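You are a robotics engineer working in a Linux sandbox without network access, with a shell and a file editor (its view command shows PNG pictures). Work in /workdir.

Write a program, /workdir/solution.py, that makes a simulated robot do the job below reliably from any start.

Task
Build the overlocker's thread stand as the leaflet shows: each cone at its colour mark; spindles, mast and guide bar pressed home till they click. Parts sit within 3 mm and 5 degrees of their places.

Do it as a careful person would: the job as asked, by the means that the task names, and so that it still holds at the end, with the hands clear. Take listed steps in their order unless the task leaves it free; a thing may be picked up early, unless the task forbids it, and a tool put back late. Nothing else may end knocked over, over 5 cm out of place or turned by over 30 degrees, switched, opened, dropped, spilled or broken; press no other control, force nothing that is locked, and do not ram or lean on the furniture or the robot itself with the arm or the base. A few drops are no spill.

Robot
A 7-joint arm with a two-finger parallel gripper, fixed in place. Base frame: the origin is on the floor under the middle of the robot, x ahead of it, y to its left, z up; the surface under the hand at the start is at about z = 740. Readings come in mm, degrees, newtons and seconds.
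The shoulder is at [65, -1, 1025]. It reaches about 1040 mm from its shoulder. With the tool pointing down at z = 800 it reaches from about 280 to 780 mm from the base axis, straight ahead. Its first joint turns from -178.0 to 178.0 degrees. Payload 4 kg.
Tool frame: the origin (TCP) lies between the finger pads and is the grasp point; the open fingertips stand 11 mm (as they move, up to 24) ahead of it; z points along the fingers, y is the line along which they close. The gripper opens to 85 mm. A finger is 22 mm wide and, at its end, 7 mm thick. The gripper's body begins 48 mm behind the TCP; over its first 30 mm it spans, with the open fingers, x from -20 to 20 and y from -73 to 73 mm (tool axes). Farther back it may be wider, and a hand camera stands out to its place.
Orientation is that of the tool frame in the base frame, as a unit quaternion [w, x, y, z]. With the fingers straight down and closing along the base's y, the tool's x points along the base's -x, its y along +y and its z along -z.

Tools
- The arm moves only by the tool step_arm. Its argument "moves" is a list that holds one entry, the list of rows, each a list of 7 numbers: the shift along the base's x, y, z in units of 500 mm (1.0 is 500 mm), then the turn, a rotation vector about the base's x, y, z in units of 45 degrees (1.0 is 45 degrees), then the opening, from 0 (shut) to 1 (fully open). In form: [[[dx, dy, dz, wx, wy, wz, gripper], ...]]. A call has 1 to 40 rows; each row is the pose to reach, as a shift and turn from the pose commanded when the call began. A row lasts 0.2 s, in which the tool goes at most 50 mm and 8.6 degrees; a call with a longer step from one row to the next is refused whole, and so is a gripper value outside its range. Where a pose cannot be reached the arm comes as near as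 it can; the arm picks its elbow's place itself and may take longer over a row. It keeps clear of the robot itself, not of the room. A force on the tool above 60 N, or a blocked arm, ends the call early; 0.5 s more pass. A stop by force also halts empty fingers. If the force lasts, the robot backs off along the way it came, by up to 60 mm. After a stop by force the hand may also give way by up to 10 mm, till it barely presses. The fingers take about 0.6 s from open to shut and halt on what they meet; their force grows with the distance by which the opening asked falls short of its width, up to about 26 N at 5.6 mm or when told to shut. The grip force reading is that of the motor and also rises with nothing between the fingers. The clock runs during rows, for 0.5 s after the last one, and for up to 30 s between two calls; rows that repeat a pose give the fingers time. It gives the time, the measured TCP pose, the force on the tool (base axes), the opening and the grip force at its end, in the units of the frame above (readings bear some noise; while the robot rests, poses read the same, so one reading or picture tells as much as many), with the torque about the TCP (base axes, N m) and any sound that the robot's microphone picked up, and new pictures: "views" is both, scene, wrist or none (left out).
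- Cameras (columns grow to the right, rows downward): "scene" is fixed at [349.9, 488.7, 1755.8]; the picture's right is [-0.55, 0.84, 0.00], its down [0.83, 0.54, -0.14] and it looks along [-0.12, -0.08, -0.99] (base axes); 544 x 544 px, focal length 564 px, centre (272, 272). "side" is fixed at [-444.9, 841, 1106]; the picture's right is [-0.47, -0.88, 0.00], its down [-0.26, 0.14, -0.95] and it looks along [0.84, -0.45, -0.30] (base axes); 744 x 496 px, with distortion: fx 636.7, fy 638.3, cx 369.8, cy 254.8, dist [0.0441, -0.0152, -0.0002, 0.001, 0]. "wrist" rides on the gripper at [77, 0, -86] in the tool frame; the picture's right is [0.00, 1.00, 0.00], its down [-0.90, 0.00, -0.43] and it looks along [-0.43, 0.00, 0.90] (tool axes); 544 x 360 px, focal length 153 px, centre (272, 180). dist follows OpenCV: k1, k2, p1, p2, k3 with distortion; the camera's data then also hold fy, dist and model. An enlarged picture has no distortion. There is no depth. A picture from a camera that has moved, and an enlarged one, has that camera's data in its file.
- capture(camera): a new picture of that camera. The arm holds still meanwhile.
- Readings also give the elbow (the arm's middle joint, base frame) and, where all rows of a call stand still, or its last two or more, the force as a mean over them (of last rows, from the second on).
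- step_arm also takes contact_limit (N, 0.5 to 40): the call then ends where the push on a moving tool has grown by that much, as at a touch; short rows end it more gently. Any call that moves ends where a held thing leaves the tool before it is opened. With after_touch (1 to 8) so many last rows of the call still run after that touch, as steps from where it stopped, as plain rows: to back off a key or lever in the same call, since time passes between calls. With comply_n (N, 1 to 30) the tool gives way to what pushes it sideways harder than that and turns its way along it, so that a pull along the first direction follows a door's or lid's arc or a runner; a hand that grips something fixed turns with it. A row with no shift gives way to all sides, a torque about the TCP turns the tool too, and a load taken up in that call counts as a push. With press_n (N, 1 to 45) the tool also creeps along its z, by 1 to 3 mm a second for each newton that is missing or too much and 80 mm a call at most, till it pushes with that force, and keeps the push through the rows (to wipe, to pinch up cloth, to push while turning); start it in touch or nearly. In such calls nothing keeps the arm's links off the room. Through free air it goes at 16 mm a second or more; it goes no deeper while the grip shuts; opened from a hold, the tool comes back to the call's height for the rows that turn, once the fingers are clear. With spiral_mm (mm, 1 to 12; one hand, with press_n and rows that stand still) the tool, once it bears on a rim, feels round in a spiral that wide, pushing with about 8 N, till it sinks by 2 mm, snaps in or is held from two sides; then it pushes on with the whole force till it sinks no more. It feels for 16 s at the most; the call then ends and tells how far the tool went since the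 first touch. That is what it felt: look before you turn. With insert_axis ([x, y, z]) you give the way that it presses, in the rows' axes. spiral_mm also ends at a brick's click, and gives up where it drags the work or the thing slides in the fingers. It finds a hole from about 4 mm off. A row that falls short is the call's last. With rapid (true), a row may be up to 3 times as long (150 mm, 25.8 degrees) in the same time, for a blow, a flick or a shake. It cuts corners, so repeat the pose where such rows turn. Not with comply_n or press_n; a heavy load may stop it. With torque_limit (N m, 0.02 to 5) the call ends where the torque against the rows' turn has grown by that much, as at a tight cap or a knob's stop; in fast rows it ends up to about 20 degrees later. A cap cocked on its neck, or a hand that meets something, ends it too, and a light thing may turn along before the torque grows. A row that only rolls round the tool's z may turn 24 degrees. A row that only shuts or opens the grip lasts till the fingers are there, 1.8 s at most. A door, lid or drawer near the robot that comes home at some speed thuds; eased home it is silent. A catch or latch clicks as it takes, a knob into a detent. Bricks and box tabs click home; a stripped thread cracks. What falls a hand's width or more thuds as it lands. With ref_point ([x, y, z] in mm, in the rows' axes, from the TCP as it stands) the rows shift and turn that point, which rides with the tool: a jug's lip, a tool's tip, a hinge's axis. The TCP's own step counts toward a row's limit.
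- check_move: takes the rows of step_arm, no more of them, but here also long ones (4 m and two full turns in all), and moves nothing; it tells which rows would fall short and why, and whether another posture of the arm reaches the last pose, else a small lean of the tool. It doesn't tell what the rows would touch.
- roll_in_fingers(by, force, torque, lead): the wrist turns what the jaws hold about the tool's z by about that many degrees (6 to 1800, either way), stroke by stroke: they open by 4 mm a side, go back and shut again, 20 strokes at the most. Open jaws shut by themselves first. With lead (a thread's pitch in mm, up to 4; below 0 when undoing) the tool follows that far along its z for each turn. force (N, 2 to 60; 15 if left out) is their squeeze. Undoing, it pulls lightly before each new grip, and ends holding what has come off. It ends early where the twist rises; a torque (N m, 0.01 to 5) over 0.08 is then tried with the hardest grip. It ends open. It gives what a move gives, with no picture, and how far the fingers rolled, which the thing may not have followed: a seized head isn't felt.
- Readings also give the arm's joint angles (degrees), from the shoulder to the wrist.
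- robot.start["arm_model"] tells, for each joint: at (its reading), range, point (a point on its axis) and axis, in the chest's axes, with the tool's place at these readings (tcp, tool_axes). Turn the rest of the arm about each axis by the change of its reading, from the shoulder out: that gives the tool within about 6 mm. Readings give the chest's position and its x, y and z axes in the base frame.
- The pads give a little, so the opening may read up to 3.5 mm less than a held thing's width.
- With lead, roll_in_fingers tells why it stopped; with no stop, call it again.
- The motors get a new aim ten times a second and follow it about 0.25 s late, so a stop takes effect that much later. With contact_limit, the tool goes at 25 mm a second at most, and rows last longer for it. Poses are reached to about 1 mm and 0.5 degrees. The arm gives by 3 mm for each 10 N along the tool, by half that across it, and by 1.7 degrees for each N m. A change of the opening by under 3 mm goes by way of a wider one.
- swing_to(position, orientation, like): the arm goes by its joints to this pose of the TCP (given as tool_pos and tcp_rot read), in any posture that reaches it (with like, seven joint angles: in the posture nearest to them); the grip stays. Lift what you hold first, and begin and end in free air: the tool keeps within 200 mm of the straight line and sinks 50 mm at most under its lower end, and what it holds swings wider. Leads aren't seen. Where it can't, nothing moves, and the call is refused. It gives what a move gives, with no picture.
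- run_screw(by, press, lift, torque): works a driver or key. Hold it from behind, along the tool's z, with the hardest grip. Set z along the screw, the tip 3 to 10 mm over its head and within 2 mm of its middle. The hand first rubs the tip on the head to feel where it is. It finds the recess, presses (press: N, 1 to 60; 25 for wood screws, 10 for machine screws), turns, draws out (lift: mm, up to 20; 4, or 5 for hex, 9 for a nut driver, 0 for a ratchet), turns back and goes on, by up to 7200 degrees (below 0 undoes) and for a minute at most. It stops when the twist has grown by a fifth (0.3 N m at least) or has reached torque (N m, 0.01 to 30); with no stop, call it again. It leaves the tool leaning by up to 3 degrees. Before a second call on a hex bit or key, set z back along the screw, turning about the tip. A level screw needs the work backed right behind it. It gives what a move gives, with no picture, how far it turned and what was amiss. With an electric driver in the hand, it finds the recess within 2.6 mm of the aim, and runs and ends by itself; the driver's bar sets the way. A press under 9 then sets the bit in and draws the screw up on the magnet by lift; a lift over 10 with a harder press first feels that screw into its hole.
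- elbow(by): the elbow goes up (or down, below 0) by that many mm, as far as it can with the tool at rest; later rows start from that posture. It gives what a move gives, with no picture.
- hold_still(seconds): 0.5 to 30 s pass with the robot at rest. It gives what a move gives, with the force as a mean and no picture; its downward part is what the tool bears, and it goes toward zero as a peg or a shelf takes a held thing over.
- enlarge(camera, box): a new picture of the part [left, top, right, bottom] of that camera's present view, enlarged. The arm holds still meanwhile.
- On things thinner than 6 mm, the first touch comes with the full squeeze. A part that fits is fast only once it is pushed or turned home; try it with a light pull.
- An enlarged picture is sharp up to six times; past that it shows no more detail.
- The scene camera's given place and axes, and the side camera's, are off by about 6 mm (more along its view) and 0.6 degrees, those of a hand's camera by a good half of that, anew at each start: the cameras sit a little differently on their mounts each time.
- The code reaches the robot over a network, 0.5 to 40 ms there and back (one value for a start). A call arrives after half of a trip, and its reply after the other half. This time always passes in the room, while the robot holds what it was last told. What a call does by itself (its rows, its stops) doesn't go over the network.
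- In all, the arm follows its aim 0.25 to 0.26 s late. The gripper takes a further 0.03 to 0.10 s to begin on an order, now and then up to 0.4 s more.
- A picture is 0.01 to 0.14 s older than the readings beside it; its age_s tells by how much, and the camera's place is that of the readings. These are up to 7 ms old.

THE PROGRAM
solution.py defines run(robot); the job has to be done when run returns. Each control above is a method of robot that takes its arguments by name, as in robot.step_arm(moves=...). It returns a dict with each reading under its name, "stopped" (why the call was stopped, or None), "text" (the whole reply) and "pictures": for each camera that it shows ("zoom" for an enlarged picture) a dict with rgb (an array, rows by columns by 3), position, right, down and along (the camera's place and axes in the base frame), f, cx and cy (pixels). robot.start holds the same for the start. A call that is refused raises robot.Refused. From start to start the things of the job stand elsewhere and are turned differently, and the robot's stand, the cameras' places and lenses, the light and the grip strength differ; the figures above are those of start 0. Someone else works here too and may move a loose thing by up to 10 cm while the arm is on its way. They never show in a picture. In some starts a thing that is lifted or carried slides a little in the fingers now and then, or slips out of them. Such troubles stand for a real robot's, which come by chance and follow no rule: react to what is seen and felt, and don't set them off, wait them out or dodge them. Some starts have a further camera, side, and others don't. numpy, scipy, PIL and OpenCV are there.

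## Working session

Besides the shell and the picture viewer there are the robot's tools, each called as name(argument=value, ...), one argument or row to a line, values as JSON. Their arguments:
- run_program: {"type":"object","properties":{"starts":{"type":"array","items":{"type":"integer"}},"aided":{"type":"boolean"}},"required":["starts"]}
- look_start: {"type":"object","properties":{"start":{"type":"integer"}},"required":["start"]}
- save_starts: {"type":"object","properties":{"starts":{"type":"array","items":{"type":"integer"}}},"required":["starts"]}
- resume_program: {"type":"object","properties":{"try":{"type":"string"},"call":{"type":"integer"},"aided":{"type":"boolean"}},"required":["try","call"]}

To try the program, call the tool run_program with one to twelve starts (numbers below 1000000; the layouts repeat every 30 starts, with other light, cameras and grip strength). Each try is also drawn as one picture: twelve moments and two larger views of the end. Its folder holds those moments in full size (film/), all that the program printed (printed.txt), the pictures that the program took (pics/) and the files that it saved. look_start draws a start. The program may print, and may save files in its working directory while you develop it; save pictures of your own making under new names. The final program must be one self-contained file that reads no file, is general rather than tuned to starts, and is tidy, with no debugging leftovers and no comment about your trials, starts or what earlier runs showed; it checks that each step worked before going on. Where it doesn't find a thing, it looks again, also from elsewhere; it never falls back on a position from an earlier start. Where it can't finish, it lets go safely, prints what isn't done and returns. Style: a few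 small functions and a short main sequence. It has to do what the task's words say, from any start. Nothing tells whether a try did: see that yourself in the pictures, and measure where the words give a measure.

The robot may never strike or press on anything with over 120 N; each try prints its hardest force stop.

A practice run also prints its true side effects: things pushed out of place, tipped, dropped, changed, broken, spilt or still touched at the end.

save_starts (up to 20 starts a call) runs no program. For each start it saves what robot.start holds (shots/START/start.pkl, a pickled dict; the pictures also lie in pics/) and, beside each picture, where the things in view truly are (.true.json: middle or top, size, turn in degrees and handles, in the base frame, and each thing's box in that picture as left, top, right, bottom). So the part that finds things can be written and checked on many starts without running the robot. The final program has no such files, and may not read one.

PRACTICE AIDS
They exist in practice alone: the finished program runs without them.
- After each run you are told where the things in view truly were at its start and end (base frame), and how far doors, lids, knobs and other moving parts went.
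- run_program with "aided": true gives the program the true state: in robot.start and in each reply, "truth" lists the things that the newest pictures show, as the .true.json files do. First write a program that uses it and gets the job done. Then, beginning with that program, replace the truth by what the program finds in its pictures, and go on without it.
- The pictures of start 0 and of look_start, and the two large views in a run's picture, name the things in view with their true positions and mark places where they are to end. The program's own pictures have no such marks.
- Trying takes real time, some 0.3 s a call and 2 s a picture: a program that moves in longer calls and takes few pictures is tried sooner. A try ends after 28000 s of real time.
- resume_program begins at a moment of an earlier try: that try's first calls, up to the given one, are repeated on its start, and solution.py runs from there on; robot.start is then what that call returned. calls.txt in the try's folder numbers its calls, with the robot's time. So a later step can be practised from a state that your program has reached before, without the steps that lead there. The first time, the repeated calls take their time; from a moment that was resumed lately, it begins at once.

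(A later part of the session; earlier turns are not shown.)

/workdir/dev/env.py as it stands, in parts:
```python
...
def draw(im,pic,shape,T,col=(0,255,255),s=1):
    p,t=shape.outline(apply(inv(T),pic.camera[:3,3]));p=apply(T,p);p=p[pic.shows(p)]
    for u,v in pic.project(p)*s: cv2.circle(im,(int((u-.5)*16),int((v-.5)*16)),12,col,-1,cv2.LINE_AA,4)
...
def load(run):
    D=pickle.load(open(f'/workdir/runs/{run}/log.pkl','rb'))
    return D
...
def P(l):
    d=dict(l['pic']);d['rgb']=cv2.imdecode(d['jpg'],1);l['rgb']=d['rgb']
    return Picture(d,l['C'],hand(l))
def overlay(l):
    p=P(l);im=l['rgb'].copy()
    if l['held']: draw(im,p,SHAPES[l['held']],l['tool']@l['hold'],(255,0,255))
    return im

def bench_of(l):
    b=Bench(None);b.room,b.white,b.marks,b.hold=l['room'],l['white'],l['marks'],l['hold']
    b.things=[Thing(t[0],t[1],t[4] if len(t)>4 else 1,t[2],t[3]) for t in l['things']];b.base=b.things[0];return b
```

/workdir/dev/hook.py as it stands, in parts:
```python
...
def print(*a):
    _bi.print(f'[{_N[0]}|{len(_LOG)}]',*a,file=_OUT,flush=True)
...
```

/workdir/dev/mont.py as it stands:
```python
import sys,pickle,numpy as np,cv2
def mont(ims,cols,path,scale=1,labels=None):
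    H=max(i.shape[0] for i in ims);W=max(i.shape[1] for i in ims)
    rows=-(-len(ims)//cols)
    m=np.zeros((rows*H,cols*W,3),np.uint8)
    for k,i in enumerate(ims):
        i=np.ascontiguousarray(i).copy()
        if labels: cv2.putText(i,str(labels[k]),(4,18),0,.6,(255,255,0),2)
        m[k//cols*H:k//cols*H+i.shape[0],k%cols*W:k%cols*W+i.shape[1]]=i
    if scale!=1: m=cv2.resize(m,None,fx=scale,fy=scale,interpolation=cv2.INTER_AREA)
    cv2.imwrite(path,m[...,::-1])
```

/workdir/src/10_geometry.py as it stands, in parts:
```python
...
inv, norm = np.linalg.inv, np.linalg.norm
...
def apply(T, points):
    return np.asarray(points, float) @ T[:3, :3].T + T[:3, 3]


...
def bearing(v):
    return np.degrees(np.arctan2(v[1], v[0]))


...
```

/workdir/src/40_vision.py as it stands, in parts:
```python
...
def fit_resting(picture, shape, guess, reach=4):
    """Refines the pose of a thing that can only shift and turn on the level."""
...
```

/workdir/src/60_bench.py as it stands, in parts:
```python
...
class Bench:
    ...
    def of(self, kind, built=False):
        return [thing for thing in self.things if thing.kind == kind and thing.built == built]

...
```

run_program(
  starts=[0,3],
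  aided=true,
)

```text
start 0: the program ran to its end; ended at 1993 s after 1450 calls; force stops 0; side effects: none; picture: runs/015_start0/film.png
truly, at the start (base frame, mm): thread stand base middle [389.0, 537.0, 752.0], turned -45.0 degrees; felt pad middle [70.0, 614.0, 744.0], turned -149.0 degrees; cone adapter middle [245.0, 535.0, 757.0], turned 80.0 degrees; yellow thread cone middle [549.0, 294.0, 794.0], turned 109.0 degrees; felt pad middle [117.0, 535.0, 744.0], turned -119.0 degrees; cone adapter middle [412.0, 397.0, 757.0], turned 10.0 degrees; red thread cone middle [220.0, 795.0, 794.0], turned 41.0 degrees; felt pad middle [151.0, 738.0, 744.0], turned 45.0 degrees; cone adapter middle [303.0, 496.0, 757.0], turned -127.0 degrees; black thread cone middle [213.0, 693.0, 794.0], turned -118.0 degrees; felt pad middle [180.0, 610.0, 744.0], turned 147.0 degrees; cone adapter middle [425.0, 174.0, 757.0], turned -129.0 degrees; white thread cone middle [604.0, 379.0, 794.0], turned -144.0 degrees; spindle middle [415.0, 258.0, 781.0], turned 135.0 degrees; spindle middle [449.0, 292.0, 781.0], turned 135.0 degrees; spindle middle [449.0, 224.0, 781.0], turned 135.0 degrees
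truly, at the end (base frame, mm): thread stand base middle [389.0, 537.0, 752.0], turned -45.0 degrees; felt pad middle [302.0, 626.0, 768.0], turned 151.0 degrees; cone adapter middle [424.0, 502.0, 789.0], turned 54.0 degrees; yellow thread cone middle [300.0, 624.0, 826.0], turned 122.0 degrees; felt pad middle [423.0, 503.0, 768.0], turned -170.0 degrees; cone adapter middle [301.0, 625.0, 789.0], turned 9.0 degrees; red thread cone middle [353.0, 571.0, 826.0], turned 22.0 degrees; felt pad middle [477.0, 450.0, 768.0], turned 96.0 degrees; cone adapter middle [353.0, 572.0, 789.0], turned -147.0 degrees; black thread cone middle [423.0, 501.0, 826.0], turned -150.0 degrees; felt pad middle [354.0, 573.0, 768.0], turned 143.0 degrees; cone adapter middle [476.0, 449.0, 789.0], turned -107.0 degrees; white thread cone middle [475.0, 448.0, 826.0], turned -105.0 degrees; spindle middle [424.0, 502.0, 789.0], turned 144.0 degrees; spindle middle [301.0, 625.0, 789.0], turned 143.0 degrees; spindle middle [477.0, 450.0, 789.0], turned 150.0 degrees

start 3: the program ran to its end; ended at 217 s after 152 calls; force stops 0; side effects: none; picture: runs/015_start3/film.png
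truly, at the start (base frame, mm): thread stand base middle [607.0, 149.0, 752.0], turned -94.0 degrees; felt pad middle [432.0, 444.0, 744.0], turned 118.0 degrees; cone adapter middle [513.0, 426.0, 757.0], turned -133.0 degrees; yellow thread cone middle [535.0, -125.0, 794.0], turned 43.0 degrees; felt pad middle [390.0, 335.0, 744.0], turned -153.0 degrees; cone adapter middle [514.0, 192.0, 757.0], turned -35.0 degrees; red thread cone middle [605.0, 452.0, 794.0], turned 90.0 degrees; felt pad middle [501.0, 276.0, 744.0], turned 88.0 degrees; cone adapter middle [441.0, -22.0, 757.0], turned 178.0 degrees; black thread cone middle [610.0, 372.0, 794.0], turned -2.0 degrees; felt pad middle [725.0, 449.0, 744.0], turned 161.0 degrees; cone adapter middle [515.0, 93.0, 757.0], turned 131.0 degrees; white thread cone middle [618.0, -73.0, 794.0], turned 84.0 degrees; spindle middle [426.0, -61.0, 781.0], turned 90.0 degrees; spindle middle [474.0, -61.0, 781.0], turned 90.0 degrees; spindle middle [426.0, -109.0, 781.0], turned 90.0 degrees
truly, at the end (base frame, mm): thread stand base middle [607.0, 149.0, 752.0], turned -94.0 degrees; felt pad middle [432.0, 444.0, 744.0], turned 118.0 degrees; cone adapter middle [513.0, 426.0, 757.0], turned -133.0 degrees; yellow thread cone middle [535.0, -125.0, 794.0], turned 43.0 degrees; felt pad middle [390.0, 335.0, 744.0], turned -153.0 degrees; cone adapter middle [514.0, 192.0, 757.0], turned -35.0 degrees; red thread cone middle [605.0, 452.0, 794.0], turned 90.0 degrees; felt pad middle [501.0, 276.0, 744.0], turned 88.0 degrees; cone adapter middle [441.0, -22.0, 757.0], turned 178.0 degrees; black thread cone middle [610.0, 372.0, 794.0], turned -2.0 degrees; felt pad middle [725.0, 449.0, 744.0], turned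 161.0 degrees; cone adapter middle [515.0, 93.0, 757.0], turned 131.0 degrees; white thread cone middle [618.0, -73.0, 794.0], turned 84.0 degrees; spindle middle [599.0, 26.0, 789.0], turned 95.0 degrees; spindle middle [615.0, 273.0, 789.0], turned 94.0 degrees; spindle middle [604.0, 99.0, 789.0], turned 148.0 degrees
```

```bash
cd /workdir; cat > g.sh <<'E'
# summary of a run's log: troubles and oddities
for r in "$@"; do echo "== $r $(grep -c STEP runs/$r/out.txt) steps, $(grep -c ' press ' runs/$r/out.txt) presses, $(grep -c ' down ' runs/$r/out.txt) downs"; grep -E 'TROUBLE|SLID|!!|ASIDE|NOT|DONE|Error|recover' runs/$r/out.txt | grep -v 'heard: snap' | sed 's/  */ /g' | cut -c1-190 | head -${N:-16}; done
E
sh g.sh 015_start0 015_start3; tail -32 runs/015_start3/out.txt | sed 's/  */ /g' | cut -c1-150
```

```text
== 015_start0 23 steps, 53 presses, 75 downs
[83|21] !! step_arm heard: pop
[84|22] hold [7.95 0.52 8.69] [-0.27 -3.64 -0.06] 0.35 0.5 9.7 SLID
[157|38] TROUBLE the pad is no longer where it was
[157|38] recover 68.0 [-186.76 -200.19 64.01] None
[599|124] hold [-1.42 -0.11 -3.24] [ 0.06 -4.59 0.11] 0.56 0.77 14.0 SLID
[649|129] TROUBLE the mast does not go in
[649|129] recover 14.0 [ 1.02 -45.72 233.31] None
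[677|135] hold [ 0.78 -1.37 2.75] [ 0.03 -0.33 -0.23] 0.73 0.78 14.1 SLID
[807|150] TROUBLE the mast does not go in
[807|150] recover 14.1 [ 0.01 -45.95 233.61] None
[932|168] hold [-0.67 0.71 -3.55] [ 0.14 -4.71 0.52] 0.45 0.66 14.0 SLID
[965|171] TROUBLE the mast does not go in
[965|171] recover 14.0 [ 3.9 -43.2 232.41] None
[1093|189] hold [ 0.54 0.31 -3.57] [ 0.09 -4.2 0.22] 0.48 0.69 14.0 SLID
[1110|191] hold [ 0.9 -0.67 3.72] [ 0.05 2.32 -0.01] 0.53 0.8 14.0 SLID
[1125|192] TROUBLE the mast does not go in
== 015_start3 10 steps, 1 presses, 5 downs
[135|34] !! step_arm out of reach, approached as far as the arm can: row 12 (row 12: joint 1 at its end (1 is at the shoulder); short by 31.0 mm and 4.0 degrees)
[135|34] TROUBLE the arm was stopped on its way
[135|34] recover 68.3 [-178. -158.46 164.99] None
[138|34] !! step_arm out of reach, approached as far as the arm can: row 1 (row 1: joint 1 at its end (1 is at the shoulder); short by 37.0 mm and 4.0 degrees)
[138|34] TROUBLE the arm was stopped on its way
[138|34] recover 68.3 [-177.91 -158.35 164.89] None
[141|34] !! step_arm out of reach, approached as far as the arm can: row 1 (row 1: joint 1 at its end (1 is at the shoulder); short by 37.0 mm and 4.0 degrees)
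[141|34] TROUBLE the arm was stopped on its way
[141|34] recover 68.3 [-177.91 -158.35 164.99] None
[144|34] !! step_arm out of reach, approached as far as the arm can: row 1 (row 1: joint 1 at its end (1 is at the shoulder); short by 36.0 mm and 4.0 degrees)
[144|34] TROUBLE the arm was stopped on its way
[144|34] recover 68.6 [-177.91 -158.35 164.99] None
[147|34] !! step_arm out of reach, approached as far as the arm can: row 1 (row 1: joint 1 at its end (1 is at the shoulder); short by 35.0 mm and 4.0 degrees)
[147|34] TROUBLE the arm was stopped on its way
[147|34] recover 68.6 [-177.91 -158.35 164.99] None
[150|34] !! step_arm out of reach, approached as far as the arm can: row 1 (row 1: joint 1 at its end (1 is at the shoulder); short by 35.0 mm and 4.0 degrees)
[130|33] down [124.05 -0.27 11.56] [ 1.6 0.8 -1.4]
[134|34] seat [-0. 1.35 0.77 1.38 0.15 -0. ] 0.82 1.0
[134|34] STEP ('pad', -124, None) ad ad ad ad ba bl co0 co1 co2 co3 ma pa pa pa pa
[134|34] pick pad [-281.52 -195.36 4. ] tilt 15 twist 0 w 54 14 room 16
[135|34] !! step_arm out of reach, approached as far as the arm can: row 12 (row 12: joint 1 at its end (1 is at the shoulder); short by 31.0 mm and 4
[135|34] TROUBLE the arm was stopped on its way
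[135|34] recover 68.3 [-178. -158.46 164.99] None
[137|34] STEP ('pad', -124, None) ad ad ad ad ba bl co0 co1 co2 co3 ma pa pa pa pa
[137|34] pick pad [-281.52 -195.36 4. ] tilt 15 twist 0 w 54 14 room 16
[138|34] !! step_arm out of reach, approached as far as the arm can: row 1 (row 1: joint 1 at its end (1 is at the shoulder); short by 37.0 mm and 4.0
[138|34] TROUBLE the arm was stopped on its way
[138|34] recover 68.3 [-177.91 -158.35 164.89] None
[140|34] STEP ('pad', -124, None) ad ad ad ad ba bl co0 co1 co2 co3 ma pa pa pa pa
[140|34] pick pad [-281.52 -195.36 4. ] tilt 15 twist 0 w 54 14 room 16
[141|34] !! step_arm out of reach, approached as far as the arm can: row 1 (row 1: joint 1 at its end (1 is at the shoulder); short by 37.0 mm and 4.0
[141|34] TROUBLE the arm was stopped on its way
[141|34] recover 68.3 [-177.91 -158.35 164.99] None
[143|34] STEP ('pad', -124, None) ad ad ad ad ba bl co0 co1 co2 co3 ma pa pa pa pa
[143|34] pick pad [-281.52 -195.36 4. ] tilt 15 twist 0 w 54 14 room 16
[144|34] !! step_arm out of reach, approached as far as the arm can: row 1 (row 1: joint 1 at its end (1 is at the shoulder); short by 36.0 mm and 4.0
[144|34] TROUBLE the arm was stopped on its way
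[144|34] recover 68.6 [-177.91 -158.35 164.99] None
[146|34] STEP ('pad', -124, None) ad ad ad ad ba bl co0 co1 co2 co3 ma pa pa pa pa
[146|34] pick pad [-281.52 -195.36 4. ] tilt 15 twist 0 w 54 14 room 16
[147|34] !! step_arm out of reach, approached as far as the arm can: row 1 (row 1: joint 1 at its end (1 is at the shoulder); short by 35.0 mm and 4.0
[147|34] TROUBLE the arm was stopped on its way
[147|34] recover 68.6 [-177.91 -158.35 164.99] None
[149|34] STEP ('pad', -124, None) ad ad ad ad ba bl co0 co1 co2 co3 ma pa pa pa pa
[149|34] pick pad [-281.52 -195.36 4. ] tilt 15 twist 0 w 54 14 room 16
[150|34] !! step_arm out of reach, approached as far as the arm can: row 1 (row 1: joint 1 at its end (1 is at the shoulder); short by 35.0 mm and 4.0
[150|34] TROUBLE the arm was stopped on its way
[150|34] recover 68.6 [-177.91 -158.35 164.99] None
```

```bash
cd /workdir; grep -E 'gripped|joints|pick' runs/015_start3/out.txt | head -13 | sed 's/  */ /g' | cut -c1-150; echo; sed -n '/^\[4[0-9]|.*STEP/,/^\[1[0-9][0-9]|.*STEP/p' runs/015_start0/out.txt | sed 's/  */ /g' | cut -c1-150| head -42; echo; sed -n '/STEP (.mast/,$p' runs/015_start0/out.txt | sed 's/  */ /g' | cut -c1-150| head -42
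```

```text
[23|10] pick spindle [ 218.83 -117.79 41. ] tilt 10 twist 0 w 10 14 room 10
[33|12] gripped 9.7 [-0.2 0.3 0.3] 27.4 [130.8, -43.2, 124.4, 122.6, 66.9, 38.5, -60.1]
[37|13] joints [172.4, -61.1, 111.8, 80.9, 66.8, 72.2, -69.6] turn 0
[53|16] pick spindle [ 266.86 -114.34 41. ] tilt 10 twist 0 w 10 14 room 18
[65|18] gripped 9.9 [ 0.1 -0.8 0.4] 27.1 [117.2, -80.3, 83.2, 120.6, 87.7, 88.0, -73.6]
[69|19] joints [170.4, -71.7, 94.1, 80.8, 81.0, 86.5, -75.3] turn 0
[80|22] pick spindle [ 270.16 -162.27 41. ] tilt 15 twist -45 w 10 14 room 12
[92|24] gripped 9.9 [-1.5 0.5 -0.1] 27.8 [123.0, -65.2, 95.6, 128.9, 84.9, 80.5, -132.0]
[96|25] joints [145.2, -71.3, 88.6, 100.8, 85.4, 83.2, -71.2] turn 0
[107|28] pick spindle [ 222.33 -165.83 41. ] tilt 5 twist 0 w 10 14 room 25
[119|30] gripped 10.1 [-0.4 -0.2 0.9] 27.9 [120.5, -76.1, 84.8, 125.8, 80.4, 84.8, -75.8]
[123|31] joints [148.1, -72.4, 89.9, 88.6, 76.5, 88.0, -60.8] turn 0
[134|34] pick pad [-281.52 -195.36 4. ] tilt 15 twist 0 w 54 14 room 16


[499|110] STEP ('mast', 0, None) ba bl ma
[499|110] pick mast [ 30.02 -209.64 5. ] tilt 30 twist -100 w 14 14 room 6
[503|112] aim mast (0.83, array([0.92, 1.54, 0. ]))
[511|112] gripped 14.0 [ 0. -0.2 0.2] 25.9 [30.9, 44.2, -1.5, 113.6, -48.0, 39.9, -35.3]
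[514|113] base [0. 0.] 0.0 0.01
[515|113] joints [58.4, 26.3, -16.5, 123.7, 132.1, 38.8, -147.9] turn 0
[516|114] hold [0.62 0.39 1.53] [-0.01 -0.07 0.12] 0.91 0.91 14.0 
[518|115] base [-0.57 -1.2 ] 0.93 0.03
[522|115] down [-0.56 -0.4 11.21] [ 0.1 -0.3 -0.5]
[529|115] press 7 [ 0.52 3.63 11.2 ] [ 0. -0.4 12.1]
[533|116] hold [ 0.17 0.13 -0.04] [ 0.17 -0.69 0.35] 0.83 0.83 14.0 
[535|117] base [0.11 0.02] 0.89 0.05
[539|117] down [ 0.23 1.44 10.86] [0.1 0.4 0.7]
[546|117] press 7 [-0.26 4.91 11.08] [ 0.3 -0.2 13.5]
[550|118] hold [ 0.16 -0.1 0.45] [-0.06 -1.28 -0.15] 0.74 0.76 14.0 
[552|119] base [-0.17 0.03] 1.0 0.02
[556|119] down [ 1.25 2.83 10.69] [-0.5 0. -0.4]
[563|119] press 7 [ 0.2 5.11 10.55] [-0.2 -0.1 11.7]
[567|120] hold [ 0.47 0.23 -0.35] [ 0.03 -0.63 0.09] 0.76 0.76 14.0 
[569|121] base [-0.18 -0.1 ] 0.88 0.04
[573|121] down [ 0.65 0.22 10.8 ] [0.4 0.3 0.4]
[579|121] press 6 [-0.03 1.24 10.46] [ 0.5 -0.3 11.9]
[583|122] hold [ 0.8 -0.23 0.49] [-0.06 -0.23 -0.17] 0.75 0.78 14.0 
[585|123] base [ 0.18 -1.71] 0.77 0.03
[588|123] down [ 1.75 1.79 25.38] [-0.2 -1. -0.6]
[595|123] press 7 [ 0.84 5.42 25.31] [-0.1 0.1 12.3]
[599|124] hold [-1.42 -0.11 -3.24] [ 0.06 -4.59 0.11] 0.56 0.77 14.0 SLID
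[601|125] base [0. 0.] 0.0 0.0
[605|125] down [-1.99 4.08 23.16] [0.2 0.4 0.4]
[611|125] press 6 [-1.66 3.73 23.19] [-0.9 -1.2 11.5]
[615|126] hold [0.24 0.2 1.43] [0.01 1.49 0.06] 0.76 0.76 14.0 
[617|127] base [0.17 1.8 ] 1.0 0.04
[621|127] down [-0.91 1.96 23.29] [0.9 0.6 1.2]
[629|127] press 8 [-1.26 7.52 23.47] [-0.8 -0.5 12.7]
[633|128] hold [1.09 0.5 0.53] [-0.09 -0.64 -0.09] 0.77 0.77 14.0 
[635|129] base [-0.31 0.03] 0.87 0.04
[639|129] down [-0.83 -2.75 24.03] [-0.6 0.2 -0.1]
[646|129] press 7 [ 0.07 2.52 23.81] [-0.6 -1.1 13.1]
[649|129] TROUBLE the mast does not go in
[649|129] recover 14.0 [ 1.02 -45.72 233.31] None
[653|130] set down mast 2.3108131376392294
[660|131] STEP ('mast', 0, None) ba bl ma
```

```bash
cd /workdir; sed -n '14,62p' runs/015_start0/out.txt | sed 's/  */ /g' | cut -c1-150; sed -n '/STEP (.mast/,$p' runs/015_start0/out.txt | grep -E 'down|press|pick' | sed 's/  */ /g; s/^\[[0-9|]*\]//' | cut -c1-60 | paste - - | sed -n '10,32p'
```

```text
[50|16] STEP ('spindle', -50, None) ad ad ad ad ba bl co0 co1 co2 co3 ma pa pa pa pa sp sp sp
[50|16] pick spindle [ 264.98 -128.57 41. ] tilt 15 twist 0 w 10 14 room 15
[54|18] aim spindle (0.74, array([-0.04, 0.82, 0. ]))
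[62|18] gripped 10.0 [ 0. -0.4 0.5] 25.7 [39.5, 35.1, 11.4, 111.9, -19.5, 19.7, 17.7]
[65|19] base [0.41 0.31] 0.93 0.95
[66|19] joints [76.1, 47.2, 14.7, 73.1, -6.9, 47.2, -18.9] turn 0
[67|20] hold [-0.74 -0.17 0.15] [-0.22 -0.1 -0.06] 0.92 0.92 9.6 
[69|21] base [-0.64 0.31] 0.9 0.41
[73|21] down [-49.94 1.06 29.69] [-0.1 0.7 1.1]
[80|21] press 7 [-50.79 0.89 29.29] [ 0.6 -0.1 13.4]
[81|21] !! step_arm heard: snap
[83|21] !! step_arm heard: pop
[84|22] hold [7.95 0.52 8.69] [-0.27 -3.64 -0.06] 0.35 0.5 9.7 SLID
[86|23] base [-0.18 0.09] 0.99 0.41
[90|23] !! step_arm heard: snap
[90|23] down [-49.17 0.39 18.04] [ 1.5 1.2 -0.2]
[94|24] seat [ 0.06 -0.89 0.14 -0.33 0.01 -0. ] 0.87 1.0
[94|24] STEP ('spindle', 50, None) ad ad ad ad ba bl co1 co2 co0 co3 ma pa pa pa pa sp sp
[94|24] pick spindle [ 217.67 -177.3 41. ] tilt 10 twist 0 w 10 14 room 10
[98|26] aim spindle (0.84, array([ 0.47, -0.6 , 0. ]))
[106|26] gripped 9.9 [-0.7 0.4 -0.2] 25.9 [42.4, 31.7, 8.9, 117.6, -12.9, 21.2, 12.4]
[109|27] base [0.97 0.2 ] 0.96 0.89
[110|27] joints [56.7, 43.7, 9.8, 78.8, -7.8, 47.8, -1.0] turn 0
[111|28] hold [-0.75 -0.32 -0.15] [-0.06 0.08 -0.01] 0.88 0.88 9.9 
[113|29] base [-1.06 0.01] 0.97 0.44
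[117|29] !! step_arm heard: snap
[117|29] down [49.98 -0.4 12.42] [1.4 2.1 0. ]
[121|30] seat [ 0.22 -0.85 -0.38 -0.25 -0.02 0. ] 0.82 1.0
[121|30] STEP ('spindle', 124, None) ad ad ad ad ba bl co1 co2 co0 co3 ma pa pa pa pa sp
[121|30] pick spindle [ 266.1 -176.92 41. ] tilt 10 twist 0 w 10 14 room 25
[125|32] aim spindle (0.86, array([0.08, 0.41, 0. ]))
[133|32] gripped 10.0 [0.6 0.5 0.3] 25.8 [36.2, 32.7, 8.9, 115.3, -13.0, 22.8, 12.2]
[136|33] base [0.81 0.33] 0.92 0.83
[137|33] joints [56.0, 43.9, 9.0, 77.9, -6.7, 48.8, -2.0] turn 0
[138|34] hold [-0.82 -0.05 -0.17] [0.03 0.32 0. ] 0.88 0.88 10.0 
[140|35] base [-0.84 -0.04] 0.98 0.37
[144|35] down [123.48 0.45 21.73] [ 1.4 -1.1 0.2]
[148|35] press 4 [124.69 -0.19 15.53] [0. 0.1 0.5]
[149|35] !! step_arm heard: snap
[149|35] down [124.28 -0.38 12.03] [-0.8 -0.2 -0.8]
[153|36] seat [ 0.29 -0.53 0.06 -0. -0.14 -0. ] 0.79 1.0
[153|36] STEP ('pad', -124, None) ad ad ad ad ba bl co1 co2 co0 co3 ma pa pa pa pa
[153|36] pick pad [-188.27 -194.75 4. ] tilt 15 twist 0 w 54 14 room 16
[157|38] aim pad None
[157|38] TROUBLE the pad is no longer where it was
[157|38] recover 68.0 [-186.76 -200.19 64.01] None
[159|38] STEP ('pad', -124, None) ad ad ad ad ba bl co1 co2 co0 co3 ma pa pa pa? pa
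[159|38] pick pad [-278.29 -173.55 4. ] tilt 15 twist 0 w 54 14 room 16
[163|40] aim pad (0.91, array([-0.3 , 0.08, 0. ]))
 pick mast [ 30.72 -206.36 5. ] tilt 30 twist -99 w 14 14 ro	 down [ 0.66 0.67 10.68] [ 0.1 0.2 -0.1]
 press 7 [ 0.66 4.11 10.59] [-0.1 0.9 11.9]	 down [-0.88 2.46 10.38] [ 0.7 -0.6 0.4]
 press 7 [-0.92 5.26 10.28] [-0.9 -0.7 12.4]	 down [-0.06 2.61 10.88] [ 0.1 0.9 -0.2]
 press 5 [-0.01 4.5 10.94] [ 0.2 -0.7 11.2]	 down [ 0.39 -1.77 10.52] [0.2 0.8 1.4]
 press 6 [-0.33 2.56 10.41] [ 0.1 -0.1 12.2]	 down [ 1.13 0.95 11.28] [0.8 0.1 1.4]
 press 7 [ 1.06 5.28 11.46] [-0.3 -1. 12.2]	 down [-0.98 0.08 10.98] [ 0. 0.2 -0.5]
 press 6 [-2.05 3.81 10.54] [ 0. -0.7 12.1]	 down [ 0.82 3.03 11.3 ] [0. 0.5 0. ]
 press 6 [ 0.38 6.51 11.56] [-0.7 -0.7 12.3]	 down [ 0.55 -1.8 22.85] [ 0.7 -0.6 0.4]
 press 7 [-0.52 1.32 22.82] [-0.4 -1.2 11.6]	 set down mast 3.9174524862808084
 pick mast [ 30.46 -206.18 5. ] tilt 30 twist -99 w 14 14 ro	 down [ 0.28 -0.4 10.52] [1.4 0.1 1.6]
 press 7 [ 0.16 3.14 10.63] [ 0.7 -0.4 11.8]	 down [-0.03 1.97 11.09] [0.6 0.1 0.7]
 press 6 [-0.1 2.61 10.95] [ 0.9 -0.3 12.1]	 down [ 0.58 1.47 11.19] [0.3 0.1 0.5]
 press 6 [ 0.15 4.81 11.15] [ 0.7 -0.5 11. ]	 down [ 0.01 -1.5 10.57] [ 1.4 0.3 -0.4]
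 press 7 [-0.23 1.97 10.22] [-0.7 -1.6 14.2]	 down [ 0.33 -0.14 11.1 ] [-0.1 0.8 -0.1]
 press 6 [ 0.98 3.08 10.83] [-1.1 -0.9 12.5]	 down [-3.41 1.12 22.5 ] [-0.2 0.1 0.3]
 press 7 [-1.95 5.17 22.55] [ 0. -0.7 13.8]	 down [-1.73 4.43 22.73] [-0.3 0.4 0.5]
 press 7 [-1.58 7.47 22.71] [-0.6 -0.5 11.9]	 down [-0.43 -3.18 22.72] [-0.4 0.1 0.9]
 press 7 [ 0.22 0.73 22.9 ] [-0.7 -0.3 11. ]	 set down mast 7.198637521481487
 pick mast [ 31.8 -203.17 5. ] tilt 30 twist -99 w 14 14 roo	 down [ 0.03 1.01 10.83] [0.4 0.6 0.5]
 press 8 [ 0.09 4.45 10.72] [-0.2 -0.3 13.1]	 down [ 0.06 0.78 11.23] [ 1.1 -0.1 0.5]
 press 7 [ 0.47 4.12 10.99] [ 0.9 -0.2 12.4]	 down [-0.87 1.22 10.94] [ 0.9 -1.5 0.9]
 press 6 [-0.48 5.11 11.06] [-0.7 -1.8 12.4]	 down [ 0.96 1.09 10.71] [-0.1 1. 0.5]
 press 6 [ 0.52 2.88 10.46] [ 0.6 -0.2 11.1]	 down [ 1.96 -0.11 12.8 ] [-0.8 -0.4 0.2]
```

```bash
cd /workdir/dev; cat > t1.py <<'E'
from env import *
ims=[];lab=[]
for run in ('012_start2','014_start2','012_start19','015_start0','006_start0'):
    L=load(run)['log']
    for i,l in enumerate(L):
        if l['held']=='mast' and l['tag']=='measure_hold':
            a=L[i-2] if run=='015_start0' else L[i-1];B=a['things'][0][1];T=inv(B)@a['tool']
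            print(run,i,a['tag'],T[:3,3],'heading',bearing(T[:3,1])+90)
            P(l);ims.append(cv2.resize(l['rgb'][20:140,190:370],None,fx=2,fy=2));lab.append(run);break
mont(ims,3,'/workdir/pics/show.png',labels=lab)
E
python3 t1.py
```

```text
012_start2 83 aim_at [ 120.02 -203.69   67.49] heading 4.341163543803361
014_start2 11 aim_at [   9.33 -212.81   66.4 ] heading 183.9863042888719
012_start19 77 aim_at [  90.18 -249.31   66.84] heading -0.8127043757892665
015_start0 113 aim_at [  86.01 -211.37   66.21] heading -0.15696146757838392
006_start0 60 put [  2.49 -23.61 224.32] heading 90.34666319098409
```

View /workdir/pics/show.png

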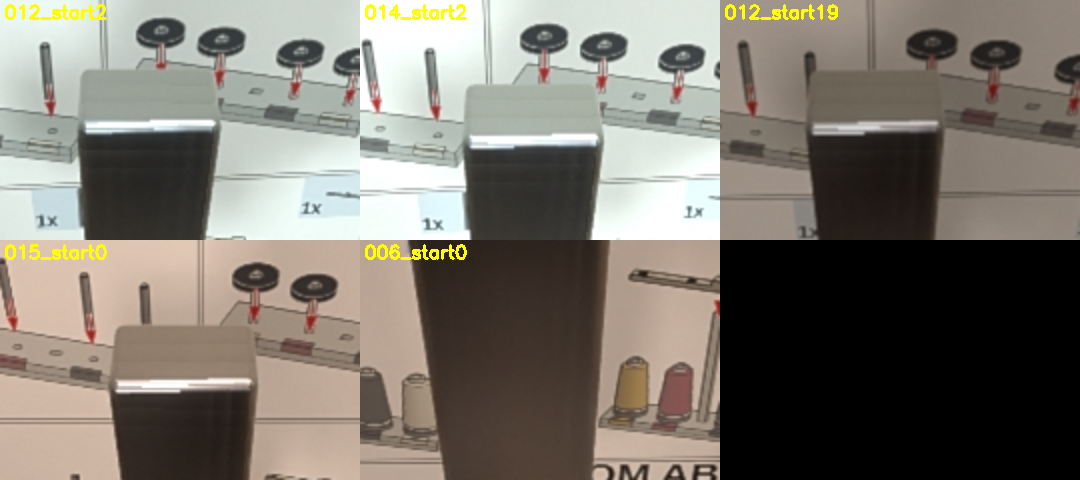

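```bash
cd /workdir/dev; cat > t1.py <<'E'
from env import *
L=load('015_start0')['log']
for i in (19,20,21,22):
    l=L[i];m=apply(l['tool']@l['hold'],37*Z)
    c=min((t for t in l['truth'] if t['name']=='spindle'),key=lambda t:norm(t['centre']-m));B=l['things'][0][1]
    print(i,l['tag'],(c['centre']-m)@B[:3,:3],c['tilt'],apply(inv(l['tool']),c['centre']),apply(l['hold'],37*Z),l['width'])
ims=[overlay(L[i]) for i in (19,20,21,22,36,37)]
l=L[37];p=P(l)
for t in bench_of(l).of('pad'): draw(ims[-1],p,t.shape,t.place);print(fit_resting(p,t.shape,t.place)[1:])
mont(ims,3,'/workdir/pics/show.png')
E
python3 t1.py
```

```text
19 measure_hold [-38.92  -0.1  -40.78] 0 [-15.31 -39.7   66.49] [-4.66 -0.78 27.12] 9.6
20 check_base [-75.07  -0.85 -21.35] 0 [-12.18 -75.81  47.91] [-5.44 -0.84 27.27] 10.2
21 measure_hold [-37.24  -0.53 -41.95] 0 [-19.5  -38.12  72.83] [-8.55 -0.88 32.34] 9.7
22 check_base [-72.24  -2.4  -22.49] 0 [-12.13 -72.26  61.61] [-2.64 -0.2  40.42] 9.7
(np.float64(1.0), np.float64(0.2773109243697479))
(np.float64(0.6956521739130435), np.float64(0.19491525423728814))
(np.float64(0.11304347826086956), np.float64(1.0))
(0.0, np.float64(0.0))
```

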